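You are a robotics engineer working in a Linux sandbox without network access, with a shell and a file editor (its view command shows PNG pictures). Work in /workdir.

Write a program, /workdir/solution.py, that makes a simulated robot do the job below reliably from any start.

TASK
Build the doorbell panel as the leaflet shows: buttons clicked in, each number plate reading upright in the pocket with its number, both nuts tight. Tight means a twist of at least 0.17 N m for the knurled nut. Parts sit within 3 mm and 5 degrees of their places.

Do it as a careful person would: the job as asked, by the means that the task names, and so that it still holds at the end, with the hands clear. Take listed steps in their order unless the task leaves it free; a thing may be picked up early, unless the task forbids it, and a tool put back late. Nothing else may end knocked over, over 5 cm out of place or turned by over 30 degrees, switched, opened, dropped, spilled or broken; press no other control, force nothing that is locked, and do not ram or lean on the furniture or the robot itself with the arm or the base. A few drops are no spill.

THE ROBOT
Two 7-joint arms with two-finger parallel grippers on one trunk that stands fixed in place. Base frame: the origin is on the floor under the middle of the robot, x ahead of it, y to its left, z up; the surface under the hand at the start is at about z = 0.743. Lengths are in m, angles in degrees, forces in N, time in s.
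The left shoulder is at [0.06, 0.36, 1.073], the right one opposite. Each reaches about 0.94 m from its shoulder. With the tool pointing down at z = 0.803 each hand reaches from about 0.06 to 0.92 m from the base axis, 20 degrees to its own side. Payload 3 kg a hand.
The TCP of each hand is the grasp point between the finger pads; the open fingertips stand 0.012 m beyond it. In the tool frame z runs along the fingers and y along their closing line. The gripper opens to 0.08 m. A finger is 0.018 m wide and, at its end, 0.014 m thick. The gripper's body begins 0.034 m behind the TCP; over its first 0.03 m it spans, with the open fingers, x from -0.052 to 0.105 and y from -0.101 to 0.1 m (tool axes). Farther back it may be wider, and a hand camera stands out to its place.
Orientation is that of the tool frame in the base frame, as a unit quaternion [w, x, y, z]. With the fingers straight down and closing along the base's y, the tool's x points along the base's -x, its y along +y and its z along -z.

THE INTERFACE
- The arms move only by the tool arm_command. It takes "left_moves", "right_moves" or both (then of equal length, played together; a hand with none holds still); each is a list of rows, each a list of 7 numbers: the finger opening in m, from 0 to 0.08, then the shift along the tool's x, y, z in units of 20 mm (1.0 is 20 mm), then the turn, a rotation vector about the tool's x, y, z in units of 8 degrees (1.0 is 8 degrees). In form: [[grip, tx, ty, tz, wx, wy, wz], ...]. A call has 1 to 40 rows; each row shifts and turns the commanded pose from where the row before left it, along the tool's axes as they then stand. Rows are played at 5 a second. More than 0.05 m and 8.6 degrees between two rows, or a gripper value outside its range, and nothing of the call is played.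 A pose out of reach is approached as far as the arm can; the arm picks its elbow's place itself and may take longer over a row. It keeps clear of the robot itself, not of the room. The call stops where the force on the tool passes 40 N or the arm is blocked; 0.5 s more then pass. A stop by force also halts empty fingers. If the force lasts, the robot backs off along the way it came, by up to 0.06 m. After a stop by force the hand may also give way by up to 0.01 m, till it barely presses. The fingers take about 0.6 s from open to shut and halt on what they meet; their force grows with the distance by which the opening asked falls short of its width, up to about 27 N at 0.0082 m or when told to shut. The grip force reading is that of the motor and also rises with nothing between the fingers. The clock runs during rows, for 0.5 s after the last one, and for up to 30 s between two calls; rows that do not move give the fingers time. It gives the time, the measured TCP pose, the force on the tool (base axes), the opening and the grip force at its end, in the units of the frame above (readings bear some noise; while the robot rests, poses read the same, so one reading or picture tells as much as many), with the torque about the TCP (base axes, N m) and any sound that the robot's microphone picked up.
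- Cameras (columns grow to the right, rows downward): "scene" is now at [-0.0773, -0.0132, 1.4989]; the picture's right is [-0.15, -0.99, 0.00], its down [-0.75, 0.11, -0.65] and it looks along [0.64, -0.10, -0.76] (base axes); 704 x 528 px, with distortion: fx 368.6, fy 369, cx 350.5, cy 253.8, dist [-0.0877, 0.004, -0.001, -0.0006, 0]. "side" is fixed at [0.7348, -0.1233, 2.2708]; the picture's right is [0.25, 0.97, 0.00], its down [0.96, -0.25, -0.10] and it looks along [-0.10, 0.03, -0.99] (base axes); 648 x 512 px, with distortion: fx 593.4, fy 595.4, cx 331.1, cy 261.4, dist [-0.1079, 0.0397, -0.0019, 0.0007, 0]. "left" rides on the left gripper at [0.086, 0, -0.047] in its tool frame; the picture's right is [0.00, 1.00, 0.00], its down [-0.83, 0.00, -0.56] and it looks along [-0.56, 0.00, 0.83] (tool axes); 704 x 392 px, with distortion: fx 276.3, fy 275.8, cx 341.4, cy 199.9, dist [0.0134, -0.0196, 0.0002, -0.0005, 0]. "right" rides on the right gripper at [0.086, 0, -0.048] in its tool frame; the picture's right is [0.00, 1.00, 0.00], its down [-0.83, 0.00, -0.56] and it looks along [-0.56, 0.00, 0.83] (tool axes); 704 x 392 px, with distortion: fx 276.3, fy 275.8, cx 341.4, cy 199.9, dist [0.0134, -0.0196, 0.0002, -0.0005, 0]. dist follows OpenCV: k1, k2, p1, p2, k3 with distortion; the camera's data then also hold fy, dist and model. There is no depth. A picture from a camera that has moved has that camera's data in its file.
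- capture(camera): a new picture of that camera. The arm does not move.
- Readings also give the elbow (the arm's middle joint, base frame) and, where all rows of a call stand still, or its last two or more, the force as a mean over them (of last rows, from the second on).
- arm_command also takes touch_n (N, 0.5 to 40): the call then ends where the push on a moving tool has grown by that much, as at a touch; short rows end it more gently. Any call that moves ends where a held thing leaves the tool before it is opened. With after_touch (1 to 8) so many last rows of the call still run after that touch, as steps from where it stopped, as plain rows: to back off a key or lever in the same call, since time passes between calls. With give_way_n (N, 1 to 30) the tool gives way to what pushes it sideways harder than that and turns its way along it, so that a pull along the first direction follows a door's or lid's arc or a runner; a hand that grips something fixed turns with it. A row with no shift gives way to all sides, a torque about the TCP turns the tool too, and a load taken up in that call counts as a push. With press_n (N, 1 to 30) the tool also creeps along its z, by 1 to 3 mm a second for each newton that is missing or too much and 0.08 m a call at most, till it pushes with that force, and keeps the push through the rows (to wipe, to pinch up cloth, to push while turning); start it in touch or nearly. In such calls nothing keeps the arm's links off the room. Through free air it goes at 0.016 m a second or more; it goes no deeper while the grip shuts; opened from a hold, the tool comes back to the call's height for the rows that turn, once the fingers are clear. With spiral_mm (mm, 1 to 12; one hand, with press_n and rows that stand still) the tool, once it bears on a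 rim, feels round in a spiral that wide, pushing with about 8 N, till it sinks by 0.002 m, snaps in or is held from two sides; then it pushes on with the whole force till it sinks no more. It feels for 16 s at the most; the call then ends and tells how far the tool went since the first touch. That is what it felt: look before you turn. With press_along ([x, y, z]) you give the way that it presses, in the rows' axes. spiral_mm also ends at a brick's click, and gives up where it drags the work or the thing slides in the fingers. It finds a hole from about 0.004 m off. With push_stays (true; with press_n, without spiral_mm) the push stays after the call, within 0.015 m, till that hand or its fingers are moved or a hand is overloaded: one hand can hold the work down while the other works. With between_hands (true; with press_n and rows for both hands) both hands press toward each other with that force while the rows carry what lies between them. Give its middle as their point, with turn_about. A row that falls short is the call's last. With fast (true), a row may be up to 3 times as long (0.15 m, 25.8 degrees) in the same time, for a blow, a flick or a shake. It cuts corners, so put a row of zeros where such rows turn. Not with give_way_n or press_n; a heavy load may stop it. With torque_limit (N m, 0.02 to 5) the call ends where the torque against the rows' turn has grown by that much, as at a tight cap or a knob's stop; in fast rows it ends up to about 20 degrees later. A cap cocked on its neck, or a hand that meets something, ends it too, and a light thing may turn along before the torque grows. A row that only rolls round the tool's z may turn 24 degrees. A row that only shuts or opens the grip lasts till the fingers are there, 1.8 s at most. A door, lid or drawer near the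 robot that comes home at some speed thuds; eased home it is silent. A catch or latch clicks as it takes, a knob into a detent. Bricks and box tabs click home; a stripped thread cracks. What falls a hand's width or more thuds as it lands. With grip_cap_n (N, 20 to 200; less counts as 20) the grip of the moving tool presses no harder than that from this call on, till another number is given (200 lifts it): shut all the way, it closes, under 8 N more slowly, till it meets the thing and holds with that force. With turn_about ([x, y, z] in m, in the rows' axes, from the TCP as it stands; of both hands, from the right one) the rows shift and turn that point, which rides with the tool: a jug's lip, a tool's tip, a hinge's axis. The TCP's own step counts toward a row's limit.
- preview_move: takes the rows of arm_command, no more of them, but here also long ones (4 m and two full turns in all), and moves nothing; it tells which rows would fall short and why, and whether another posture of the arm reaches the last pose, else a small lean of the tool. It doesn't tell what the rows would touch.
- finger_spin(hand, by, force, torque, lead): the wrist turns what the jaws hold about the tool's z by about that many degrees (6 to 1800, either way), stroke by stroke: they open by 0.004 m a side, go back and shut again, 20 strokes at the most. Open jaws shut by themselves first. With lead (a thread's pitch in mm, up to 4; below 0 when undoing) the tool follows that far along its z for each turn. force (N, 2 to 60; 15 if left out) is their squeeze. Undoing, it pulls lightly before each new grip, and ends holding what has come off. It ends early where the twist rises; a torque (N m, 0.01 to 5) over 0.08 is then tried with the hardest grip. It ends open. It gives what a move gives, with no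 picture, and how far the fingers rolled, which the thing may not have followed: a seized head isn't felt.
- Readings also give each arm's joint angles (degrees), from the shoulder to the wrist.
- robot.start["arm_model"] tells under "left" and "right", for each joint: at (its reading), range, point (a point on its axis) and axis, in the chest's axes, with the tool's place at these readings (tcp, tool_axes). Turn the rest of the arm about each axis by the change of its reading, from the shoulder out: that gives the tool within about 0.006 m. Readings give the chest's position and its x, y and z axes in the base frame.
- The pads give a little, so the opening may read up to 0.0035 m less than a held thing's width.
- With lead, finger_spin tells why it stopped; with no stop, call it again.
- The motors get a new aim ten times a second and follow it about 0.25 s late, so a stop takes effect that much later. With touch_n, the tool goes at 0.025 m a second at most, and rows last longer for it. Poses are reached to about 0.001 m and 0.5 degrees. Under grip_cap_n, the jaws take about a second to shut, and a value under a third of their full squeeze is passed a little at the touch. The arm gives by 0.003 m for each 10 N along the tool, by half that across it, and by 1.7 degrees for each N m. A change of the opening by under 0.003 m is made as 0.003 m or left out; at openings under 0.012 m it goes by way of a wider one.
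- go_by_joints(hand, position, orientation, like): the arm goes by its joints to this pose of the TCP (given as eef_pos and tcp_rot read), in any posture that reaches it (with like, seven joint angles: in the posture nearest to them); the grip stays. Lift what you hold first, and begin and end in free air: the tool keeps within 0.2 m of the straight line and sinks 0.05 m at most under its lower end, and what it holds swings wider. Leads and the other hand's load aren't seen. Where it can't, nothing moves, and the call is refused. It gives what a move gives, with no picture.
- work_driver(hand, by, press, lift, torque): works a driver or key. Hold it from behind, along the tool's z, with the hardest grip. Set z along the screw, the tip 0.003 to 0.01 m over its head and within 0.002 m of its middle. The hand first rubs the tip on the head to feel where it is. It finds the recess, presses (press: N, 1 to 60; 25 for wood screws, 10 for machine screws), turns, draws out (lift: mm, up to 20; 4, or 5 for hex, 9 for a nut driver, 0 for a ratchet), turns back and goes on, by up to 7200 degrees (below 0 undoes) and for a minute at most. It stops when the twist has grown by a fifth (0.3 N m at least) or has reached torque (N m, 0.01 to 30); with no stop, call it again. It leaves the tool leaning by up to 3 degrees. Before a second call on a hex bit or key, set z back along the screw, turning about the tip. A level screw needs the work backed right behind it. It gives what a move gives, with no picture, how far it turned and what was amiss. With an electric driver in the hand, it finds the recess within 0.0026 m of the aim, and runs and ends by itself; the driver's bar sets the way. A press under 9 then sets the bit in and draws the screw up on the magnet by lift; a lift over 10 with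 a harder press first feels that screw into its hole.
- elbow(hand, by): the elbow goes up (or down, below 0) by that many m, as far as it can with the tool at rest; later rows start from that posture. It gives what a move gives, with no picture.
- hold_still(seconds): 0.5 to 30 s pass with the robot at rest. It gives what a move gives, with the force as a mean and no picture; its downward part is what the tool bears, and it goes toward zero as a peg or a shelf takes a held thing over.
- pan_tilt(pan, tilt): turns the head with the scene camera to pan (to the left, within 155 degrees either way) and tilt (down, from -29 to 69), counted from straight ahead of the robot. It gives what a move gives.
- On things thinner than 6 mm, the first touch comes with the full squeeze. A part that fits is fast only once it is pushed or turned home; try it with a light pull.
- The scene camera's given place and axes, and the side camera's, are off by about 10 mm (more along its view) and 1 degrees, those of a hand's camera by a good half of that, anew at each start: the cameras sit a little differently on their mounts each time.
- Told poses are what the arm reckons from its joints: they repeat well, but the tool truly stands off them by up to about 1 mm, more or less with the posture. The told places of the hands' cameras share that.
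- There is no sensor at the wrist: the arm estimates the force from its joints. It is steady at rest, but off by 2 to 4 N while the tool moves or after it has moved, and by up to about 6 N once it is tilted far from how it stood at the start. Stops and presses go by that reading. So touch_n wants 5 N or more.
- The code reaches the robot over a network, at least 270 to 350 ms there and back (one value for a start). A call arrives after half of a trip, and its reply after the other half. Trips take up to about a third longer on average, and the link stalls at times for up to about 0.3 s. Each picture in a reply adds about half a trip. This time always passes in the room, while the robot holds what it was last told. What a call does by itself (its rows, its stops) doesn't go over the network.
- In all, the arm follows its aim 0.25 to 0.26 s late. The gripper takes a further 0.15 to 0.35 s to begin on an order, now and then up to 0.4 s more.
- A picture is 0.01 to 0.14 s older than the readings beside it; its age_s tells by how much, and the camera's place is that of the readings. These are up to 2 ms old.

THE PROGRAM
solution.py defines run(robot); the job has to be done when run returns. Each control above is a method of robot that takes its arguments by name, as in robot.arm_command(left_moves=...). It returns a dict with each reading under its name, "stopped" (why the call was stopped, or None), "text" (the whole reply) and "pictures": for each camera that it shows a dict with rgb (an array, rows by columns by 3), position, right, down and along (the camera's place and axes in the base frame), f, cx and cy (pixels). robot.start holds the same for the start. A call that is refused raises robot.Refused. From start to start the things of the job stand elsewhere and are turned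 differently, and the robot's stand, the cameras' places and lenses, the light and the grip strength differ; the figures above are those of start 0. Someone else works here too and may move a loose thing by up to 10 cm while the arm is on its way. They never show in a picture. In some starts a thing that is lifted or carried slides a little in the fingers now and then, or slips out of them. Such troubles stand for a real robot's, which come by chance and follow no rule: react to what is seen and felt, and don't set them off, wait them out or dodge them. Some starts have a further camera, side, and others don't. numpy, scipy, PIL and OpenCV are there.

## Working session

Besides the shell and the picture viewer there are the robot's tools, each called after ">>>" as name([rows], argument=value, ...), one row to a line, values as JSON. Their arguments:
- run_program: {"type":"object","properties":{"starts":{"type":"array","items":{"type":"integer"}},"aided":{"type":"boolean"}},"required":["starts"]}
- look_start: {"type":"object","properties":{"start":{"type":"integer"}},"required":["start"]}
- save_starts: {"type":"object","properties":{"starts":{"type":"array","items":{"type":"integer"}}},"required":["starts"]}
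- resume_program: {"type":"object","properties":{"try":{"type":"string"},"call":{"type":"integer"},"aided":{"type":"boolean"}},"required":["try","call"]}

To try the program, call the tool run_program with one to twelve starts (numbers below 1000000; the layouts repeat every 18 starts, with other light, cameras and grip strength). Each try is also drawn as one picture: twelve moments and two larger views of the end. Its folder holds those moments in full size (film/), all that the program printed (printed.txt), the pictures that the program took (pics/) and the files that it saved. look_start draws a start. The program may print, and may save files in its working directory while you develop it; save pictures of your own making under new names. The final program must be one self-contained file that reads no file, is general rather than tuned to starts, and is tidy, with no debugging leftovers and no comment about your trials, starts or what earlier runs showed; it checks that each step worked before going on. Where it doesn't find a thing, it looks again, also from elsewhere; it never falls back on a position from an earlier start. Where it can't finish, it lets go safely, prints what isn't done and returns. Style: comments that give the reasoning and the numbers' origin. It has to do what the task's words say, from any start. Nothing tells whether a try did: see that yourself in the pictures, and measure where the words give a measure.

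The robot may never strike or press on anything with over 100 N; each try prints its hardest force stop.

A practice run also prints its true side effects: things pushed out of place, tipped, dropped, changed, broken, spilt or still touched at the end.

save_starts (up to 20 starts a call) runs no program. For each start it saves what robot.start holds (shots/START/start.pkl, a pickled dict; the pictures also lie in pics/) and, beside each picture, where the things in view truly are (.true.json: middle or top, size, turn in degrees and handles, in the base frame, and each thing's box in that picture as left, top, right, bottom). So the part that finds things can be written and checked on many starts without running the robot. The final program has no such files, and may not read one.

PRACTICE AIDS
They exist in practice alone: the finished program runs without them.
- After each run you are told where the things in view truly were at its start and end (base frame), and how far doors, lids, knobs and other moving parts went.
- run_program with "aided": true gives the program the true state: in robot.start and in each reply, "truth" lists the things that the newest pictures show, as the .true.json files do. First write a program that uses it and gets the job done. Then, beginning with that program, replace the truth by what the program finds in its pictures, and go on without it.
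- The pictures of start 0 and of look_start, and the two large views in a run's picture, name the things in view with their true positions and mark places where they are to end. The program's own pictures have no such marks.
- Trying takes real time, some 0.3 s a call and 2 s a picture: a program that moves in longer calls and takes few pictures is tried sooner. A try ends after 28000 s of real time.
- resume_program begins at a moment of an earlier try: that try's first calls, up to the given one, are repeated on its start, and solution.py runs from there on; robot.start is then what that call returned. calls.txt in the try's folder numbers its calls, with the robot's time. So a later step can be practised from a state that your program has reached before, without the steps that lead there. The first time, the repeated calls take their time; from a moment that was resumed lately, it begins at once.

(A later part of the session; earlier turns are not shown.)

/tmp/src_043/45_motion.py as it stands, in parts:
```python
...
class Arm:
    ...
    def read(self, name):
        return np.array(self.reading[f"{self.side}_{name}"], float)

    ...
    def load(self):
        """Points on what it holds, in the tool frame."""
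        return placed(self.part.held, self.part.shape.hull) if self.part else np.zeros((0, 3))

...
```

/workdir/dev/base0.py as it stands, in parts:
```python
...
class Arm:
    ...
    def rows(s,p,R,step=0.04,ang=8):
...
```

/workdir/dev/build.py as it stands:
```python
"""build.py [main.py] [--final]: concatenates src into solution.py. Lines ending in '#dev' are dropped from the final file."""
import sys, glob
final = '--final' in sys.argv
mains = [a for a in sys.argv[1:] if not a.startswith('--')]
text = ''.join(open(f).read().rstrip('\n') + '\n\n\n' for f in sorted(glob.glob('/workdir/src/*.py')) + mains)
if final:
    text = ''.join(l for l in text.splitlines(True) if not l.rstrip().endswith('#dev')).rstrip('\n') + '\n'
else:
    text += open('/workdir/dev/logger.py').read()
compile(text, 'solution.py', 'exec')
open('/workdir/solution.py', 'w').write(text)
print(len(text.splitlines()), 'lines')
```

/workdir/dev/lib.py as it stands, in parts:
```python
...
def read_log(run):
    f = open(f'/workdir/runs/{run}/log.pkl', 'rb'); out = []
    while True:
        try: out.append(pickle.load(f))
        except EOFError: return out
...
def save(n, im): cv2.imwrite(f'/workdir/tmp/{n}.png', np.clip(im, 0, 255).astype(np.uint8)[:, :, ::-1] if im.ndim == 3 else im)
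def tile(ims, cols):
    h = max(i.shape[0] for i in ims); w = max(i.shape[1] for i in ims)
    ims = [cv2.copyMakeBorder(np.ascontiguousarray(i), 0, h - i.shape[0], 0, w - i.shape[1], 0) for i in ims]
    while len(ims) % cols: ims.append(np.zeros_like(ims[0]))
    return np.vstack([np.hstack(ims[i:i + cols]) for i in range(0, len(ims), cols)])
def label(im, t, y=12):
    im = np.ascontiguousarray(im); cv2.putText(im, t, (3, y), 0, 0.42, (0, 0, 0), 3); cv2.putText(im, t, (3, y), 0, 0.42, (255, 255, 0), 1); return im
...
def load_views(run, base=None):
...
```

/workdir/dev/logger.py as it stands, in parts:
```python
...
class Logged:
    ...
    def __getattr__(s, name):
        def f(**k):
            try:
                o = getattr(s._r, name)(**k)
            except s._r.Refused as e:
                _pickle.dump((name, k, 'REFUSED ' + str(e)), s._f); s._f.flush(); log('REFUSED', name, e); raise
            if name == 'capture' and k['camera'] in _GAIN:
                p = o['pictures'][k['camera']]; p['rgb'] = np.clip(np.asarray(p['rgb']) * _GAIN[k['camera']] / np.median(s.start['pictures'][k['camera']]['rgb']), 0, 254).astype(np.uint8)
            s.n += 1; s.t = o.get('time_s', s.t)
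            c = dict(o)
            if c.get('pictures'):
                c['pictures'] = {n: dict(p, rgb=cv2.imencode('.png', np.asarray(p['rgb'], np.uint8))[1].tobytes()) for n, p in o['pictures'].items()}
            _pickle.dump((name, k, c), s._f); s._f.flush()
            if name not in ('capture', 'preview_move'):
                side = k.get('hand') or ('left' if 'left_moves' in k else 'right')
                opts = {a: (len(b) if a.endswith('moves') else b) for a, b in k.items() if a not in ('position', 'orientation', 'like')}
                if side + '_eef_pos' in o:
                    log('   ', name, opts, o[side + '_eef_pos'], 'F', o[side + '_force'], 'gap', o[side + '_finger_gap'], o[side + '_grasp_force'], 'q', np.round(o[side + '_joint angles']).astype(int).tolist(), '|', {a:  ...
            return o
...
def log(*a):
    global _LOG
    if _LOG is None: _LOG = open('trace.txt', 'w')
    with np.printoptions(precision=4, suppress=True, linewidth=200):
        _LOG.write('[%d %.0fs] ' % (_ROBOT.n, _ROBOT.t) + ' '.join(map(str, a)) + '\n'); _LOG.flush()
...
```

>>> run_program(starts=[604,602,611,612,613,614,615,616,617,618], aided=true)

```text
start 604: the program ran to its end; ended at 1853 s after 738 calls; force stops 1, the hardest at 40 N; side effects: none; picture: runs/044_start604/film.png
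truly, at the start (base frame, m): round speaker middle [0.586, -0.277, 0.763], turned -157.0 degrees; number plate middle [0.784, -0.362, 0.763], turned 14.0 degrees; number plate middle [0.66, -0.217, 0.763], turned -80.0 degrees; number plate middle [0.732, -0.356, 0.763], turned 103.0 degrees; number plate middle [0.526, -0.33, 0.763], turned 9.0 degrees; number plate middle [0.534, -0.21, 0.763], turned -95.0 degrees; number plate middle [0.728, -0.219, 0.763], turned 22.0 degrees; number plate middle [0.613, -0.368, 0.763], turned 126.0 degrees; number plate middle [0.753, -0.444, 0.754], turned -53.0 degrees; face plate middle [0.528, 0.308, 0.767], turned -83.0 degrees; bell button middle [0.638, 0.452, 0.764], turned 179.0 degrees; bell button middle [0.639, 0.334, 0.764], turned 4.0 degrees; bell button middle [0.698, 0.492, 0.755], turned 150.0 degrees; bell button middle [0.783, 0.29, 0.754], turned -86.0 degrees; bell button middle [0.704, 0.357, 0.764], turned -104.0 degrees; bell button middle [0.729, 0.457, 0.764], turned -67.0 degrees
truly, at the end (base frame, m): round speaker middle [0.696, 0.106, 0.787], turned -126.0 degrees; number plate middle [0.723, 0.029, 0.787], turned -83.0 degrees; number plate middle [0.687, 0.025, 0.787], turned -83.0 degrees; number plate middle [0.65, 0.02, 0.787], turned -84.0 degrees; number plate middle [0.614, 0.017, 0.787], turned -83.0 degrees; number plate middle [0.733, -0.063, 0.787], turned -83.0 degrees; number plate middle [0.697, -0.067, 0.787], turned -83.0 degrees; number plate middle [0.662, -0.071, 0.787], turned -83.0 degrees; number plate middle [0.625, -0.076, 0.787], turned -83.0 degrees; face plate middle [0.67, 0.014, 0.797], turned -83.0 degrees; bell button middle [0.692, -0.03, 0.788], turned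 124.0 degrees; bell button middle [0.682, 0.063, 0.788], turned 59.0 degrees; bell button middle [0.621, -0.038, 0.788], turned 81.0 degrees; bell button middle [0.61, 0.055, 0.788], turned -120.0 degrees; bell button middle [0.728, -0.025, 0.788], turned -129.0 degrees; bell button middle [0.657, -0.034, 0.788], turned -114.0 degrees
Trying again: the button slipped out of the fingers.
Trying again: the button slipped out of the fingers.
Trying again: the button has been moved.
Trying again: the button isn't seen where it was.
real 2881 cpu 72 sim 1853 calls 738

start 602: the program ran to its end; ended at 1810 s after 728 calls; force stops 1, the hardest at 40 N; side effects: none; picture: runs/044_start602/film.png
truly, at the start (base frame, m): round speaker middle [0.554, -0.151, 0.755], turned -3.0 degrees; number plate middle [0.492, -0.339, 0.755], turned -118.0 degrees; number plate middle [0.562, -0.222, 0.755], turned 146.0 degrees; number plate middle [0.75, -0.247, 0.755], turned 7.0 degrees; number plate middle [0.712, -0.352, 0.752], turned -128.0 degrees; number plate middle [0.762, -0.184, 0.755], turned 71.0 degrees; number plate middle [0.682, -0.169, 0.755], turned -74.0 degrees; number plate middle [0.629, -0.409, 0.746], turned 131.0 degrees; number plate middle [0.776, -0.331, 0.755], turned 72.0 degrees; face plate middle [0.545, 0.375, 0.759], turned -89.0 degrees; bell button middle [0.789, 0.412, 0.746], turned -88.0 degrees; bell button middle [0.695, 0.392, 0.756], turned 92.0 degrees; bell button middle [0.707, 0.326, 0.756], turned -16.0 degrees; bell button middle [0.673, 0.574, 0.747], turned 23.0 degrees; bell button middle [0.727, 0.474, 0.756], turned -24.0 degrees; bell button middle [0.693, 0.467, 0.756], turned -66.0 degrees
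truly, at the end (base frame, m): round speaker middle [0.689, 0.157, 0.779], turned -25.0 degrees; number plate middle [0.708, 0.077, 0.779], turned -90.0 degrees; number plate middle [0.672, 0.076, 0.779], turned -90.0 degrees; number plate middle [0.636, 0.076, 0.779], turned -89.0 degrees; number plate middle [0.6, 0.075, 0.779], turned -90.0 degrees; number plate middle [0.709, -0.016, 0.779], turned -89.0 degrees; number plate middle [0.673, -0.017, 0.779], turned -89.0 degrees; number plate middle [0.637, -0.017, 0.779], turned -90.0 degrees; number plate middle [0.601, -0.018, 0.779], turned -89.0 degrees; face plate middle [0.655, 0.068, 0.789], turned -90.0 degrees; bell button middle [0.708, 0.022, 0.78], turned -159.0 degrees; bell button middle [0.636, 0.114, 0.78], turned 63.0 degrees; bell button middle [0.708, 0.115, 0.78], turned -60.0 degrees; bell button middle [0.6, 0.021, 0.78], turned -69.0 degrees; bell button middle [0.636, 0.021, 0.78], turned -61.0 degrees; bell button middle [0.6, 0.114, 0.78], turned -104.0 degrees
Trying again: the nut slipped out of the fingers.
real 2959 cpu 94 sim 1810 calls 728

start 611: the program ran to its end; ended at 883 s after 444 calls; force stops 0; side effects: none; picture: runs/044_start611/film.png
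truly, at the start (base frame, m): round speaker middle [0.575, -0.484, 0.753], turned -30.0 degrees; number plate middle [0.462, -0.386, 0.762], turned 97.0 degrees; number plate middle [0.703, -0.421, 0.761], turned -66.0 degrees; number plate middle [0.717, -0.337, 0.762], turned 132.0 degrees; number plate middle [0.54, -0.214, 0.762], turned 123.0 degrees; number plate middle [0.641, -0.335, 0.762], turned 18.0 degrees; number plate middle [0.723, -0.22, 0.762], turned -145.0 degrees; number plate middle [0.478, -0.285, 0.762], turned 102.0 degrees; number plate middle [0.629, -0.208, 0.762], turned 61.0 degrees; face plate middle [0.484, 0.29, 0.766], turned -87.0 degrees; bell button middle [0.635, 0.382, 0.763], turned 34.0 degrees; bell button middle [0.686, 0.428, 0.763], turned 2.0 degrees; bell button middle [0.704, 0.307, 0.763], turned 97.0 degrees; bell button middle [0.675, 0.479, 0.754], turned 57.0 degrees; bell button middle [0.655, 0.439, 0.763], turned -157.0 degrees; bell button middle [0.593, 0.386, 0.763], turned -33.0 degrees
truly, at the end (base frame, m): round speaker middle [0.575, -0.484, 0.753], turned -30.0 degrees; number plate middle [0.462, -0.386, 0.762], turned 97.0 degrees; number plate middle [0.703, -0.421, 0.761], turned -66.0 degrees; number plate middle [0.717, -0.337, 0.762], turned 132.0 degrees; number plate middle [0.54, -0.214, 0.762], turned 123.0 degrees; number plate middle [0.641, -0.335, 0.762], turned 18.0 degrees; number plate middle [0.723, -0.22, 0.762], turned -145.0 degrees; number plate middle [0.478, -0.285, 0.762], turned 102.0 degrees; number plate middle [0.629, -0.208, 0.762], turned 61.0 degrees; face plate middle [0.484, 0.29, 0.766], turned -87.0 degrees; bell button middle [0.635, 0.382, 0.763], turned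 34.0 degrees; bell button middle [0.686, 0.428, 0.763], turned 2.0 degrees; bell button middle [0.704, 0.307, 0.763], turned 97.0 degrees; bell button middle [0.675, 0.479, 0.754], turned 57.0 degrees; bell button middle [0.655, 0.439, 0.763], turned -157.0 degrees; bell button middle [0.593, 0.386, 0.763], turned -33.0 degrees
Trying again: the speaker isn't seen where it was.
Trying again: the speaker isn't seen where it was.
Trying again: the speaker isn't seen where it was.
Trying again: the speaker isn't seen where it was.
Trying again: the speaker isn't seen where it was.
Trying again: the speaker isn't seen where it was.
Stopped: the speaker is nowhere to be seen. Not fitted: speaker, button, button, button, button, button, button, button, button, plate 1, plate 2, plate 3, plate 4, plate 5, plate 6, plate 7, plate 8, face plate, nut, nut.
real 1227 cpu 144 sim 882 calls 444

start 612: the program ran to its end; ended at 1399 s after 688 calls; force stops 1, the hardest at 44 N; side effects: none; picture: runs/044_start612/film.png
truly, at the start (base frame, m): round speaker middle [0.489, -0.295, 0.76], turned -134.0 degrees; number plate middle [0.395, -0.563, 0.751], turned -67.0 degrees; number plate middle [0.409, -0.373, 0.76], turned -95.0 degrees; number plate middle [0.451, -0.557, 0.751], turned -74.0 degrees; number plate middle [0.666, -0.566, 0.751], turned -9.0 degrees; number plate middle [0.696, -0.455, 0.76], turned -87.0 degrees; number plate middle [0.699, -0.355, 0.76], turned -75.0 degrees; number plate middle [0.64, -0.423, 0.76], turned 148.0 degrees; number plate middle [0.581, -0.542, 0.754], turned -152.0 degrees; face plate middle [0.518, 0.21, 0.764], turned 80.0 degrees; bell button middle [0.697, 0.304, 0.761], turned -75.0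 degrees; bell button middle [0.65, 0.296, 0.761], turned 7.0 degrees; bell button middle [0.785, 0.362, 0.752], turned -61.0 degrees; bell button middle [0.702, 0.161, 0.761], turned 59.0 degrees; bell button middle [0.752, 0.309, 0.761], turned -18.0 degrees; bell button middle [0.734, 0.237, 0.761], turned 136.0 degrees
truly, at the end (base frame, m): round speaker middle [0.655, -0.026, 0.784], turned -28.0 degrees; number plate middle [0.395, -0.563, 0.751], turned -67.0 degrees; number plate middle [0.409, -0.373, 0.76], turned -95.0 degrees; number plate middle [0.451, -0.557, 0.751], turned -74.0 degrees; number plate middle [0.666, -0.566, 0.751], turned -9.0 degrees; number plate middle [0.696, -0.455, 0.76], turned -87.0 degrees; number plate middle [0.699, -0.355, 0.76], turned -75.0 degrees; number plate middle [0.64, -0.423, 0.76], turned 148.0 degrees; number plate middle [0.581, -0.542, 0.754], turned -152.0 degrees; face plate middle [0.518, 0.21, 0.764], turned 80.0 degrees; bell button middle [0.661, -0.162, 0.785], turned -108.0 degrees; bell button middle [0.562, -0.06, 0.785], turned -20.0 degrees; bell button middle [0.59, -0.156, 0.785], turned -111.0 degrees; bell button middle [0.669, -0.069, 0.785], turned 33.0 degrees; bell button middle [0.626, -0.159, 0.785], turned -65.0 degrees; bell button middle [0.598, -0.063, 0.785], turned 114.0 degrees
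Trying again: the plate 1 isn't seen where it was.
Trying again: the plate 1 isn't seen where it was.
Trying again: the plate 1 isn't seen where it was.
Trying again: the plate 1 isn't seen where it was.
Trying again: the plate 1 isn't seen where it was.
Trying again: the plate 1 isn't seen where it was.
Stopped: the plate 1 is nowhere to be seen. Not fitted: plate 1, plate 2, plate 3, plate 4, plate 5, plate 6, plate 7, plate 8, face plate, nut, nut.
real 1848 cpu 103 sim 1399 calls 687

start 613: the program ran to its end; ended at 952 s after 338 calls; force stops 1, the hardest at 46 N; side effects: none; picture: runs/044_start613/film.png
truly, at the start (base frame, m): round speaker middle [0.5, -0.307, 0.767], turned -8.0 degrees; number plate middle [0.785, -0.395, 0.767], turned 63.0 degrees; number plate middle [0.66, -0.262, 0.767], turned 102.0 degrees; number plate middle [0.754, -0.234, 0.767], turned 179.0 degrees; number plate middle [0.566, -0.201, 0.767], turned 13.0 degrees; number plate middle [0.588, -0.309, 0.767], turned -110.0 degrees; number plate middle [0.707, -0.362, 0.767], turned -91.0 degrees; number plate middle [0.508, -0.416, 0.767], turned 115.0 degrees; number plate middle [0.653, -0.361, 0.767], turned 14.0 degrees; face plate middle [0.501, 0.293, 0.771], turned -84.0 degrees; bell button middle [0.706, 0.423, 0.768], turned 146.0 degrees; bell button middle [0.713, 0.353, 0.768], turned -19.0 degrees; bell button middle [0.732, 0.472, 0.758], turned -54.0 degrees; bell button middle [0.709, 0.311, 0.768], turned 99.0 degrees; bell button middle [0.616, 0.329, 0.768], turned -10.0 degrees; bell button middle [0.667, 0.44, 0.768], turned 67.0 degrees
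truly, at the end (base frame, m): round speaker middle [0.664, 0.09, 0.791], turned 22.0 degrees; number plate middle [0.785, -0.395, 0.767], turned 63.0 degrees; number plate middle [0.66, -0.262, 0.767], turned 102.0 degrees; number plate middle [0.754, -0.234, 0.767], turned 179.0 degrees; number plate middle [0.566, -0.201, 0.767], turned 13.0 degrees; number plate middle [0.588, -0.309, 0.767], turned -110.0 degrees; number plate middle [0.707, -0.362, 0.767], turned -91.0 degrees; number plate middle [0.508, -0.416, 0.767], turned 115.0 degrees; number plate middle [0.653, -0.361, 0.767], turned 14.0 degrees; face plate middle [0.501, 0.293, 0.771], turned -84.0 degrees; bell button middle [0.706, 0.423, 0.768], turned 146.0 degrees; bell button middle [0.713, 0.353, 0.768], turned -19.0 degrees; bell button middle [0.732, 0.472, 0.758], turned -54.0 degrees; bell button middle [0.709, 0.311, 0.768], turned 99.0 degrees; bell button middle [0.615, 0.043, 0.792], turned 125.0 degrees; bell button middle [0.667, 0.44, 0.768], turned 67.0 degrees
Trying again: there is no way to grasp the button.
Trying again: there is no way to grasp the button.
Trying again: there is no way to grasp the button.
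Trying again: there is no way to grasp the button.
Trying again: there is no way to grasp the button.
Trying again: there is no way to grasp the button.
Trying again: there is no way to grasp the button.
Trying again: there is no way to grasp the button.
Trying again: the button isn't seen where it was.
Trying again: the button isn't seen where it was.
Trying again: the button isn't seen where it was.
Trying again: there is no way to grasp the button.
Stopped: the button isn't seen where it was. Not fitted: button, button, button, button, button, plate 1, plate 2, plate 3, plate 4, plate 5, plate 6, plate 7, plate 8, face plate, nut, nut.
real 1432 cpu 229 sim 952 calls 338

start 614: the program ran to its end; ended at 177 s after 76 calls; force stops 0; side effects: none; picture: runs/044_start614/film.png
truly, at the start (base frame, m): round speaker middle [0.435, -0.186, 0.766], turned -7.0 degrees; number plate middle [0.652, -0.406, 0.757], turned 76.0 degrees; number plate middle [0.526, -0.372, 0.764], turned 46.0 degrees; number plate middle [0.719, -0.18, 0.766], turned 21.0 degrees; number plate middle [0.554, -0.168, 0.766], turned -89.0 degrees; number plate middle [0.709, -0.371, 0.761], turned -122.0 degrees; number plate middle [0.513, -0.254, 0.766], turned -105.0 degrees; number plate middle [0.465, -0.427, 0.757], turned 92.0 degrees; number plate middle [0.604, -0.232, 0.766], turned -134.0 degrees; face plate middle [0.464, 0.349, 0.77], turned -85.0 degrees; bell button middle [0.681, 0.428, 0.767], turned -20.0 degrees; bell button middle [0.677, 0.483, 0.767], turned -104.0 degrees; bell button middle [0.699, 0.275, 0.767], turned 48.0 degrees; bell button middle [0.518, 0.525, 0.758], turned 91.0 degrees; bell button middle [0.56, 0.438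, 0.767], turned 18.0 degrees; bell button middle [0.63, 0.497, 0.767], turned -35.0 degrees
truly, at the end (base frame, m): round speaker middle [0.435, -0.186, 0.766], turned -7.0 degrees; number plate middle [0.652, -0.406, 0.757], turned 76.0 degrees; number plate middle [0.526, -0.372, 0.764], turned 46.0 degrees; number plate middle [0.719, -0.18, 0.766], turned 21.0 degrees; number plate middle [0.554, -0.168, 0.766], turned -89.0 degrees; number plate middle [0.709, -0.371, 0.761], turned -122.0 degrees; number plate middle [0.513, -0.254, 0.766], turned -105.0 degrees; number plate middle [0.465, -0.427, 0.757], turned 92.0 degrees; number plate middle [0.604, -0.232, 0.766], turned -134.0 degrees; face plate middle [0.464, 0.349, 0.77], turned -85.0 degrees; bell button middle [0.681, 0.428, 0.767], turned -20.0 degrees; bell button middle [0.677, 0.483, 0.767], turned -104.0 degrees; bell button middle [0.699, 0.275, 0.767], turned 48.0 degrees; bell button middle [0.518, 0.525, 0.758], turned 91.0 degrees; bell button middle [0.56, 0.438, 0.767], turned 18.0 degrees; bell button middle [0.63, 0.497, 0.767], turned -35.0 degrees
Stopped: neither arm gets a good look at the panel. Not fitted: speaker, button, button, button, button, button, button, button, button, plate 1, plate 2, plate 3, plate 4, plate 5, plate 6, plate 7, plate 8, face plate, nut, nut.
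real 328 cpu 60 sim 176 calls 76

start 615: the program ran to its end; ended at 2104 s after 854 calls; force stops 0; side effects: none; picture: runs/044_start615/film.png
truly, at the start (base frame, m): round speaker middle [0.556, -0.555, 0.744], turned 11.0 degrees; number plate middle [0.736, -0.55, 0.747], turned 179.0 degrees; number plate middle [0.757, -0.326, 0.753], turned -67.0 degrees; number plate middle [0.518, -0.344, 0.753], turned 70.0 degrees; number plate middle [0.677, -0.446, 0.753], turned -132.0 degrees; number plate middle [0.615, -0.463, 0.753], turned 49.0 degrees; number plate middle [0.669, -0.524, 0.752], turned -56.0 degrees; number plate middle [0.589, -0.339, 0.753], turned -18.0 degrees; number plate middle [0.672, -0.385, 0.753], turned -152.0 degrees; face plate middle [0.627, 0.209, 0.757], turned -97.0 degrees; bell button middle [0.803, 0.229, 0.755], turned 165.0 degrees; bell button middle [0.739, 0.211, 0.755], turned -133.0 degrees; bell button middle [0.783, 0.416, 0.746], turned -114.0 degrees; bell button middle [0.806, 0.191, 0.755], turned 42.0 degrees; bell button middle [0.841, 0.193, 0.755], turned -88.0 degrees; bell button middle [0.766, 0.355, 0.744], turned 174.0 degrees
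truly, at the end (base frame, m): number plate middle [0.751, -0.108, 0.777], turned -97.0 degrees; number plate middle [0.715, -0.103, 0.777], turned -97.0 degrees; number plate middle [0.68, -0.099, 0.777], turned -97.0 degrees; number plate middle [0.643, -0.095, 0.777], turned -97.0 degrees; number plate middle [0.74, -0.2, 0.777], turned -97.0 degrees; number plate middle [0.704, -0.196, 0.777], turned -97.0 degrees; number plate middle [0.669, -0.192, 0.777], turned -97.0 degrees; number plate middle [0.632, -0.187, 0.777], turned -97.0 degrees; face plate middle [0.697, -0.11, 0.787], turned -97.0 degrees; bell button middle [0.744, -0.162, 0.779], turned 127.0 degrees; bell button middle [0.719, -0.065, 0.779], turned -76.0 degrees; bell button middle [0.637, -0.149, 0.779], turned 136.0 degrees; bell button middle [0.684, -0.061, 0.779], turned 44.0 degrees; bell button middle [0.648, -0.057, 0.779], turned -107.0 degrees; bell button middle [0.673, -0.153, 0.779], turned 58.0 degrees; bell button middle [0.755, -0.07, 0.779], turned 57.0 degrees
Trying again: the button has been moved.
Trying again: the button isn't seen where it was.
real 3473 cpu 136 sim 2104 calls 854

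start 616: the program ran to its end; ended at 1691 s after 641 calls; force stops 1, the hardest at 40 N; side effects: none; picture: runs/044_start616/film.png
truly, at the start (base frame, m): round speaker middle [0.442, -0.099, 0.754], turned -174.0 degrees; number plate middle [0.65, -0.095, 0.754], turned 79.0 degrees; number plate middle [0.695, -0.269, 0.754], turned -170.0 degrees; number plate middle [0.721, -0.188, 0.754], turned 29.0 degrees; number plate middle [0.443, -0.182, 0.754], turned 23.0 degrees; number plate middle [0.506, -0.295, 0.754], turned -104.0 degrees; number plate middle [0.721, -0.073, 0.754], turned 162.0 degrees; number plate middle [0.449, -0.292, 0.754], turned 178.0 degrees; number plate middle [0.67, -0.361, 0.745], turned -46.0 degrees; face plate middle [0.465, 0.416, 0.758], turned -87.0 degrees; bell button middle [0.631, 0.437, 0.755], turned -112.0 degrees; bell button middle [0.688, 0.512, 0.755], turned -28.0 degrees; bell button middle [0.689, 0.397, 0.755], turned -48.0 degrees; bell button middle [0.571, 0.38, 0.755], turned 48.0 degrees; bell button middle [0.643, 0.471, 0.755], turned -120.0 degrees; bell button middle [0.571, 0.563, 0.755], turned 129.0 degrees
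truly, at the end (base frame, m): round speaker middle [0.619, 0.204, 0.778], turned -159.0 degrees; number plate middle [0.641, 0.125, 0.778], turned -87.0 degrees; number plate middle [0.606, 0.124, 0.778], turned -87.0 degrees; number plate middle [0.57, 0.122, 0.778], turned -87.0 degrees; number plate middle [0.533, 0.119, 0.778], turned -86.0 degrees; number plate middle [0.647, 0.033, 0.778], turned -86.0 degrees; number plate middle [0.611, 0.031, 0.778], turned -86.0 degrees; number plate middle [0.576, 0.029, 0.778], turned -86.0 degrees; number plate middle [0.539, 0.026, 0.778], turned -86.0 degrees; face plate middle [0.589, 0.114, 0.788], turned -86.0 degrees; bell button middle [0.532, 0.157, 0.779], turned -162.0 degrees; bell button middle [0.609, 0.069, 0.779], turned -66.0 degrees; bell button middle [0.568, 0.159, 0.779], turned -78.0 degrees; bell button middle [0.639, 0.164, 0.779], turned 10.0 degrees; bell button middle [0.645, 0.071, 0.779], turned -160.0 degrees; bell button middle [0.573, 0.067, 0.779], turned 80.0 degrees
Trying again: the plate 8 has been moved.
Trying again: the plate 8 isn't seen where it was.
real 2881 cpu 56 sim 1690 calls 641

start 617: the program ran to its end; ended at 1407 s after 572 calls; force stops 2, the hardest at 40 N; side effects: none; picture: runs/044_start617/film.png
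truly, at the start (base frame, m): round speaker middle [0.518, -0.502, 0.742], turned 153.0 degrees; number plate middle [0.558, -0.363, 0.751], turned 172.0 degrees; number plate middle [0.448, -0.382, 0.751], turned 163.0 degrees; number plate middle [0.717, -0.291, 0.751], turned -156.0 degrees; number plate middle [0.668, -0.419, 0.751], turned -132.0 degrees; number plate middle [0.424, -0.234, 0.751], turned -79.0 degrees; number plate middle [0.702, -0.204, 0.751], turned -135.0 degrees; number plate middle [0.455, -0.318, 0.751], turned -89.0 degrees; number plate middle [0.583, -0.271, 0.751], turned 64.0 degrees; face plate middle [0.432, 0.275, 0.755], turned -84.0 degrees; bell button middle [0.61, 0.353, 0.753], turned 99.0 degrees; bell button middle [0.609, 0.313, 0.753], turned 89.0 degrees; bell button middle [0.616, 0.249, 0.753], turned 29.0 degrees; bell button middle [0.663, 0.248, 0.753], turned -108.0 degrees; bell button middle [0.538, 0.402, 0.753], turned 95.0 degrees; bell button middle [0.648, 0.363, 0.753], turned 36.0 degrees
truly, at the end (base frame, m): round speaker middle [0.596, 0.072, 0.775], turned -149.0 degrees; number plate middle [0.623, -0.005, 0.775], turned -84.0 degrees; number plate middle [0.587, -0.009, 0.775], turned -84.0 degrees; number plate middle [0.552, -0.014, 0.775], turned -84.0 degrees; number plate middle [0.516, -0.017, 0.775], turned -84.0 degrees; number plate middle [0.633, -0.098, 0.775], turned -84.0 degrees; number plate middle [0.597, -0.101, 0.775], turned -84.0 degrees; number plate middle [0.562, -0.106, 0.775], turned -84.0 degrees; number plate middle [0.526, -0.11, 0.775], turned -84.0 degrees; face plate middle [0.571, -0.019, 0.785], turned -84.0 degrees; bell button middle [0.629, -0.06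, 0.777], turned 60.0 degrees; bell button middle [0.512, 0.021, 0.777], turned 85.0 degrees; bell button middle [0.619, 0.032, 0.777], turned 8.0 degrees; bell button middle [0.548, 0.025, 0.777], turned -140.0 degrees; bell button middle [0.593, -0.064, 0.777], turned 48.0 degrees; bell button middle [0.558, -0.068, 0.777], turned -2.0 degrees
Trying again: the plate 6 slipped out of the fingers.
real 2280 cpu 45 sim 1406 calls 572

start 618: the program ran to its end; ended at 1705 s after 689 calls; force stops 0; side effects: none; picture: runs/044_start618/film.png
truly, at the start (base frame, m): round speaker middle [0.62, -0.293, 0.75], turned 92.0 degrees; number plate middle [0.53, -0.201, 0.75], turned -90.0 degrees; number plate middle [0.69, -0.253, 0.75], turned 83.0 degrees; number plate middle [0.737, -0.362, 0.75], turned -96.0 degrees; number plate middle [0.613, -0.223, 0.75], turned -79.0 degrees; number plate middle [0.815, -0.276, 0.75], turned 101.0 degrees; number plate middle [0.575, -0.474, 0.741], turned -2.0 degrees; number plate middle [0.544, -0.291, 0.75], turned -160.0 degrees; number plate middle [0.669, -0.386, 0.75], turned -114.0 degrees; face plate middle [0.555, 0.311, 0.754], turned -85.0 degrees; bell button middle [0.702, 0.387, 0.751], turned -22.0 degrees; bell button middle [0.661, 0.336, 0.751], turned -99.0 degrees; bell button middle [0.793, 0.414, 0.741], turned 95.0 degrees; bell button middle [0.688, 0.264, 0.751], turned -10.0 degrees; bell button middle [0.718, 0.445, 0.751], turned -86.0 degrees; bell button middle [0.742, 0.351, 0.751], turned -85.0 degrees
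truly, at the end (base frame, m): round speaker middle [0.714, 0.104, 0.774], turned 75.0 degrees; number plate middle [0.739, 0.026, 0.774], turned -86.0 degrees; number plate middle [0.703, 0.023, 0.774], turned -86.0 degrees; number plate middle [0.667, 0.02, 0.774], turned -85.0 degrees; number plate middle [0.631, 0.017, 0.774], turned -85.0 degrees; number plate middle [0.746, -0.067, 0.774], turned -86.0 degrees; number plate middle [0.71, -0.069, 0.774], turned -86.0 degrees; number plate middle [0.674, -0.073, 0.774], turned -86.0 degrees; number plate middle [0.638, -0.076, 0.774], turned -86.0 degrees; face plate middle [0.686, 0.013, 0.784], turned -85.0 degrees; bell button middle [0.707, -0.032, 0.775], turned -50.0 degrees; bell button middle [0.628, 0.055, 0.775], turned -124.0 degrees; bell button middle [0.635, -0.038, 0.775], turned 147.0 degrees; bell button middle [0.735, 0.064, 0.775], turned -38.0 degrees; bell button middle [0.671, -0.035, 0.775], turned -140.0 degrees; bell button middle [0.743, -0.029, 0.775], turned -104.0 degrees
real 2860 cpu 74 sim 1704 calls 689
```

```bash
cd /workdir; for s in 611 612 613 614; do echo == $s; grep "calibrated\|leaflet" runs/044_start$s/trace.txt | cut -c1-220; done; cat > /tmp/c8.py <<'E'
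exec(open('/workdir/dev/lib.py').read())
G=json.load(open('/workdir/tmp/gain.json'))
ims=[]
for s in ('604','611','612','613','614'):
    st,views=load_views('044_start'+s)
    for side in G.get(s,{'left':0}):
        v=[v for v in views if v.side==side][0]
        gain=G[s][side]/np.median(st['pictures'][side]['rgb']) if s in G else 1
        print(s,side,'gain %.2f'%gain,'clipped %.2f'%(v.rgb.max(2)>=250).mean(), 'p25',np.percentile(v.rgb.mean(2),15))
        ims.append(label(cv2.resize(v.rgb,None,fx=.66,fy=.66,interpolation=cv2.INTER_AREA),s+side))
save('a',tile(ims,3))
E
python3 /tmp/c8.py
```

```text
== 611
[40 86s] calibrated right 0 [0. 0. 0. 0. 0. 0. 0. 0. 0. 0. 0. 0.] [0. 0.] False
[65 157s] calibrated left 12 [  1.8816  -2.5088   2.4359   0.1195  -0.0186 -56.5819   6.3542   4.3022 -12.3162  -5.6386  -1.9876  -1.0247] [ 0.0295 -0.0699] False
[69 163s] leaflet [-0.0285  0.2282  1.      0.0088]
== 612
[41 87s] calibrated right 0 [0. 0. 0. 0. 0. 0. 0. 0. 0. 0. 0. 0.] [0. 0.] False
[66 161s] calibrated left 12 [14.1195 15.7336  0.0586 -0.2457 -0.8991 18.2897 -4.288  -2.105   5.9508  4.4559 -0.9801  5.2112] [ 0.0179 -0.0523] False
[70 167s] leaflet [-0.0067  0.2218  0.9897  0.1435]
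== 613
[27 50s] calibrated right 12 [ 0.6321  3.9564  7.0893 -0.1057 -0.2957 -1.6085 -0.1238  0.6095  1.4844 -0.0571  3.338   1.1009] [-0.0081 -0.0698] False
[31 56s] leaflet [-0.0614  0.2403  0.9859 -0.1674]
[71 134s] calibrated left 0 [ 0.  0. -0.  0.  0.  0.  0.  0.  0.  0.  0.  0.] [0. 0.] False
== 614
[38 73s] calibrated left 0 [0. 0. 0. 0. 0. 0. 0. 0. 0. 0. 0. 0.] [0. 0.] False
[76 176s] calibrated right 0 [0. 0. 0. 0. 0. 0. 0. 0. 0. 0. 0. 0.] [0. 0.] False
604 left gain 1.00 clipped 0.70 p25 185.66666666666666
611 right gain 2.32 clipped 0.00 p25 0.3333333333333333
612 right gain 1.50 clipped 0.00 p25 0.3333333333333333
613 left gain 2.57 clipped 0.00 p25 0.3333333333333333
614 left gain 1.99 clipped 0.00 p25 0.3333333333333333
614 right gain 1.82 clipped 0.00 p25 0.3333333333333333
```

```bash
cd /workdir && sed -i "s/np.clip(np.asarray(p\['rgb'\]) \* _GAIN/np.clip(np.asarray(p['rgb'], float) * _GAIN/" dev/logger.py && grep -n "_GAIN\[" dev/logger.py | cut -c1-250 && python3 dev/build.py && python3 - <<'E'
import numpy as np,pickle
st=pickle.load(open('/workdir/runs/044_start611/log.pkl','rb'))[2]
p=st['pictures']['right']
r=np.clip(np.asarray(p['rgb'], float) * 239 / np.median(p['rgb']), 0, 254).astype(np.uint8); print(np.median(r),(r.max(2)>=250).mean())
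E
python3 dev/report.py 044 | grep -v "61[1-4]" | cut -c1-400
```

```text
16:                p = o['pictures'][k['camera']]; p['rgb'] = np.clip(np.asarray(p['rgb'], float) * _GAIN[k['camera']] / np.median(s.start['pictures'][k['camera']]['rgb']), 0, 254).astype(np.uint8)
2507 lines
239.0 0.6292867288961039
044_start604 snaps 8  |4 !button slipped out of fingers@255 |8 !button slipped out of fingers@391 !button has been moved@407 !button isn't seen where it was@413 |9 P(0.1,0.7,-0.0) |11 F40@533 |17 P(0.0,1.5,-0.0) slip-1.0 |18 spin1060 spin1060 TW+63 ST+79 |19 spin1070 spin1070 TW+53 ST+68
044_start615 snaps 8  |1 !button has been moved@119 !button isn't seen where it was@124 |9 P(0.2,0.5,-0.0) |17 P(0.3,0.6,-0.0) slip0.0 |18 spin1060 spin1060 TW+33 ST+80 |19 spin1070 spin1070 TW+36 ST+52
044_start616 snaps 8  |4 F40@170 |9 P(0.2,0.4,0.0) |11 slip0.0 |16 !plate 8 has been moved@441 !plate 8 isn't seen where it was@446 |17 P(0.1,1.8,0.4) slip-0.5 |18 spin1060 spin1050 TW-80 ST+112 spin870 TW-80 ST+112 spin294 TW-79 ST+112 |19 spin1070 spin1070 TW+78 ST+110
044_start617 snaps 8  |9 P(0.5,0.1,-0.0) |14 !plate 6 slipped out of fingers@373 |15 F40@410 |17 P(0.3,0.3,-0.0) slip0.0 slip0.5 F40@479 |18 spin1070 spin1070 TW+17 ST+65 |19 spin1080 spin1080 TW+3 ST+11
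044_start618 snaps 8  |9 P(0.1,0.3,-0.1) |17 P(0.0,0.9,-0.0) slip0.5 |18 spin1060 spin1050 TW-80 ST+111 spin880 TW+11 ST+42 |19 spin1070 spin1070 TW+25 ST+64
```

```bash
cd /workdir && cat > /tmp/n1.py <<'E'
exec(open('/workdir/dev/lib.py').read())
run=sys.argv[1]; L=read_log(run); on=False; k=0
for n,a,o in L:
    if n=='finger_spin': on=True; side=a['hand']
    if on and isinstance(o,dict) and side+'_moment' in o and (n=='finger_spin' or (side+'_moves' in a and np.array(a[side+'_moves'])[-1,0]==0)):
        print(n,len(a.get(side+'_moves',[])),'z %.1f'%(o[side+'_eef_pos'][2]*1000),'M',o[side+'_moment'][2],'gap',o[side+'_finger_gap'],str(o.get('stopped'))[:150], {x:str(y)[:200] for x,y in o.items() if x in ('rolled','why','note','twist')} if n=='finger_spin' else '')
        if n=='finger_spin' and o.get('stopped'): print('     ',[l for l in o['text'].splitlines() if not l.startswith(('left_','right_','chest','head','time'))])
        k+=1
        if k>int(sys.argv[2]): break
E
python3 /tmp/n1.py 044_start616 34 | cut -c1-420
```

```text
finger_spin 0 z 802.8 M -0.22 gap 0.0385 None {}
finger_spin 0 z 802.5 M -0.1 gap 0.0381 None {}
arm_command 1 z 802.6 M -0.06 gap 0.0239 None 
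arm_command 20 z 802.5 M -0.12 gap 0.0236 None 
arm_command 2 z 802.5 M -0.3 gap 0.0231 None 
arm_command 2 z 802.5 M -0.03 gap 0.0231 None 
arm_command 2 z 802.5 M 0.06 gap 0.0234 None 
arm_command 2 z 802.5 M -0.06 gap 0.0239 None 
finger_spin 0 z 801.4 M -0.08 gap 0.0381 None {}
arm_command 1 z 802.1 M 0.01 gap 0.0236 None 
arm_command 20 z 802.0 M 0.13 gap 0.0239 None 
arm_command 2 z 802.0 M 0.12 gap 0.0238 None 
arm_command 2 z 802.0 M -0.04 gap 0.0231 None 
arm_command 2 z 801.9 M 0.15 gap 0.0232 None 
arm_command 2 z 802.0 M -0.02 gap 0.0238 None 
finger_spin 0 z 801.8 M -0.18 gap 0.0371 the twist at the wrist rose to the torque asked for {}
      ['stops so far: 1, the hardest at 40 N', 'fingers rolled: 294.0', 'strokes: 8', 'stopped: the twist at the wrist rose to the torque asked for']
arm_command 1 z 802.2 M 0.06 gap 0.0233 None 
arm_command 20 z 802.0 M 0.01 gap 0.0238 None 
arm_command 2 z 802.0 M -0.01 gap 0.0239 None 
arm_command 2 z 802.0 M -0.11 gap 0.0234 None 
arm_command 2 z 802.1 M 0.14 gap 0.0231 None 
arm_command 2 z 802.1 M 0.14 gap 0.0235 None 
arm_command 1 z 766.1 M -0.17 gap 0.0233 None 
arm_command 4 z 784.6 M -0.12 gap 0.0233 None 
arm_command 14 z 841.4 M -0.14 gap 0.0233 None 
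arm_command 4 z 826.1 M -0.02 gap 0.0233 None 
arm_command 12 z 804.8 M 0.1 gap 0.0233 stopped in row 12 (right hand): the force on the tool changed by as much as was asked; the commanded pose now lies on the row's line, as far along as  
finger_spin 0 z 803.2 M 0.07 gap 0.0384 None {}
finger_spin 0 z 802.9 M -0.08 gap 0.0382 None {}
arm_command 1 z 801.9 M 0.09 gap 0.0236 None 
arm_command 20 z 802.0 M 0.03 gap 0.0238 stopped in row 20 (right hand): the torque grew by the amount asked; the commanded pose is now the measured one 
arm_command 2 z 802.0 M 0.11 gap 0.0239 None 
arm_command 2 z 802.0 M -0.13 gap 0.0235 None 
arm_command 2 z 802.1 M -0.08 gap 0.023 None 
arm_command 2 z 802.1 M 0.02 gap 0.0234 None 
```

```bash
cd /workdir && ls runs/042_start556 | head -20; grep -n "def straddle" -A8 runs/042_start556/solution.py; cat > /tmp/n2.py <<'E'
import glob,re,subprocess,numpy as np
for b in ('036','038','041','042','043','044'):
    out=subprocess.run(['python3','dev/report.py',b],capture_output=True,text=True).stdout
    firsts=[]
    for l in out.splitlines():
        for seg in re.findall(r'\|1[89] ([^|]*)',l):
            m=re.findall(r'TW([+-])(\d+)',seg)
            if m: firsts.append(''.join(m[0]))
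    print(b,len(firsts),' '.join(sorted(firsts,key=lambda s:(s[0],int(s[1:])))))
E
python3 /tmp/n2.py
```

```text
calls.txt
film
film.png
keep.pkl
log.pkl
pics
printed.txt
solution.py
state_0.pkl
state_1.pkl
state_10.pkl
state_11.pkl
state_12.pkl
state_13.pkl
state_14.pkl
state_15.pkl
state_16.pkl
state_17.pkl
state_18.pkl
state_19.pkl
2209:        def straddle():
2210-            arm.go(aim(middle + (TIP + 0.023) * Z, facing), aim(middle + TIP * Z, facing))
2211-            arm.set_grip(34 * MM)
2212-            # The fingertips have to pass over the number plates.
2213-            arm.glide(aim(middle + (TIP + max(proud, 1.5 * MM)) * Z, facing), touch_n=FIRM_TOUCH)
2214-
2215-        while idle < 3:
2216-            straddle()
2217-            stops = [arm.call("finger_spin", hand=arm.side, by=1800, lead=1.0, torque=TIGHT)]
036 0 
038 21 +0 +1 +4 +4 +5 +6 +11 +12 +14 +15 +20 +20 +21 +25 +27 +29 +30 +51 +52 +54 +72
041 24 +2 +6 +10 +13 +13 +15 +20 +21 +21 +23 +27 +31 +32 +33 +33 +37 +42 +53 +56 +61 +65 +68 -80 -80
042 24 +1 +2 +4 +10 +11 +13 +14 +16 +17 +17 +18 +21 +23 +24 +27 +35 +35 +44 +67 +79 +80 -80 -80 -80
043 22 +1 +8 +9 +11 +13 +14 +15 +15 +16 +17 +20 +20 +22 +25 +26 +30 +32 +41 +44 +52 -80 -80
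044 12 +3 +17 +17 +25 +33 +36 +53 +63 +78 -80 -80 -80
```

```bash
cd /workdir && cat > /tmp/n3.py <<'E'
exec(open('/workdir/dev/lib.py').read())
for batches in (('041','042'),('043','044')):
    base=[];tw=[];last=[];spin=[];gaps=[]
    for b in batches:
        for d in sorted(glob.glob(f'/workdir/runs/{b}_*')):
            L=read_log(os.path.basename(d)); prev=None
            for i,(n,a,o) in enumerate(L):
                if not isinstance(o,dict): continue
                if n=='finger_spin': spin.append(bool(o.get('stopped')))
                for side in ('left','right'):
                    if side+'_moves' in a:
                        r=np.array(a[side+'_moves'])
                        if len(r) in (2,20) and (r[:,1:]==[0,0,0,0,0,.5]).all():
                            tw.append(o[side+'_moment'][2]); gaps.append(o[side+'_finger_gap'])
                            if len(r)==20: base.append(L[i-1][2][side+'_moment'][2])
            del L
    f=lambda x:'%.3f +- %.3f (n %d, sd %.2f)'%(np.mean(x),np.std(x)/len(x)**.5,len(x),np.std(x))
    print(batches,'before',f(base),'twisting',f(tw),'gap %.1f..%.1f'%tuple(np.percentile(gaps,[10,90])*1000),'spin stops %d/%d'%(sum(spin),len(spin)))
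E
python3 /tmp/n3.py; cat tmp/gain.json
```

```text
('041', '042') before 0.089 +- 0.020 (n 53, sd 0.15) twisting 0.228 +- 0.015 (n 204, sd 0.21) gap 23.1..24.0 spin stops 15/101
('043', '044') before -0.007 +- 0.020 (n 40, sd 0.12) twisting 0.144 +- 0.017 (n 161, sd 0.22) gap 23.0..23.8 spin stops 12/75
{"611": {"right": 239}, "612": {"right": 190}, "613": {"left": 239}, "614": {"left": 185, "right": 175}}
```

```bash
cd /workdir && cat > /tmp/n4.py <<'E'
exec(open('/workdir/dev/lib.py').read())
for batches in (('041','042'),('043','044')):
    rel=[];rows=[]
    for b in batches:
        for d in sorted(glob.glob(f'/workdir/runs/{b}_*')):
            L=read_log(os.path.basename(d)); seq=[]
            for i,(n,a,o) in enumerate(L):
                if not isinstance(o,dict): continue
                for side in ('left','right'):
                    if side+'_moves' in a:
                        r=np.array(a[side+'_moves'])
                        if len(r) in (2,20) and (r[:,1:]==[0,0,0,0,0,.5]).all(): seq.append((o[side+'_moment'][2],o[side+'_finger_gap']*1000,o[side+'_grasp_force']))
                        elif seq:
                            after=o[side+'_moment'][2]; rel.append((seq[-1][0]-after,max(s[0] for s in seq)-after,seq[-1][2]))
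                            rows+=[(b_[0]-after,b_[1]-a_[1],b_[1]-min(s[1] for s in seq)) for a_,b_ in zip(seq,seq[1:])]; seq=[]
            del L
    rel=np.array(rel); rows=np.array(rows)
    f=lambda x:'%.3f +- %.3f (n %d, sd %.2f)'%(np.mean(x),np.std(x)/len(x)**.5,len(x),np.std(x))
    print(batches,'last-after',f(rel[:,0]),'max-after',f(rel[:,1]),'grip %.1f..%.1f'%(rel[:,2].min(),rel[:,2].max()))
    for lo,hi in ((-2,-.3),(-.3,-.05),(-.05,.05),(.05,.3),(.3,2)):
        m=(rows[:,1]>lo)&(rows[:,1]<=hi); print('   gap change',lo,hi,f(rows[m,0]))
E
python3 /tmp/n4.py
```

```text
('041', '042') last-after 0.276 +- 0.014 (n 53, sd 0.10) max-after 0.348 +- 0.015 (n 53, sd 0.11) grip 22.7..44.6
   gap change -2 -0.3 0.053 +- 0.043 (n 17, sd 0.18)
   gap change -0.3 -0.05 0.103 +- 0.018 (n 3, sd 0.03)
   gap change -0.05 0.05 0.254 +- 0.024 (n 59, sd 0.18)
   gap change 0.05 0.3 0.261 +- 0.041 (n 15, sd 0.16)
   gap change 0.3 2 0.284 +- 0.013 (n 57, sd 0.10)
('043', '044') last-after 0.245 +- 0.014 (n 40, sd 0.09) max-after 0.336 +- 0.017 (n 40, sd 0.10) grip 23.2..41.8
   gap change -2 -0.3 0.071 +- 0.028 (n 20, sd 0.13)
   gap change -0.3 -0.05 0.297 +- 0.040 (n 10, sd 0.13)
   gap change -0.05 0.05 0.294 +- 0.032 (n 26, sd 0.16)
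   gap change 0.05 0.3 0.321 +- 0.029 (n 19, sd 0.13)
   gap change 0.3 2 0.234 +- 0.011 (n 46, sd 0.07)
```

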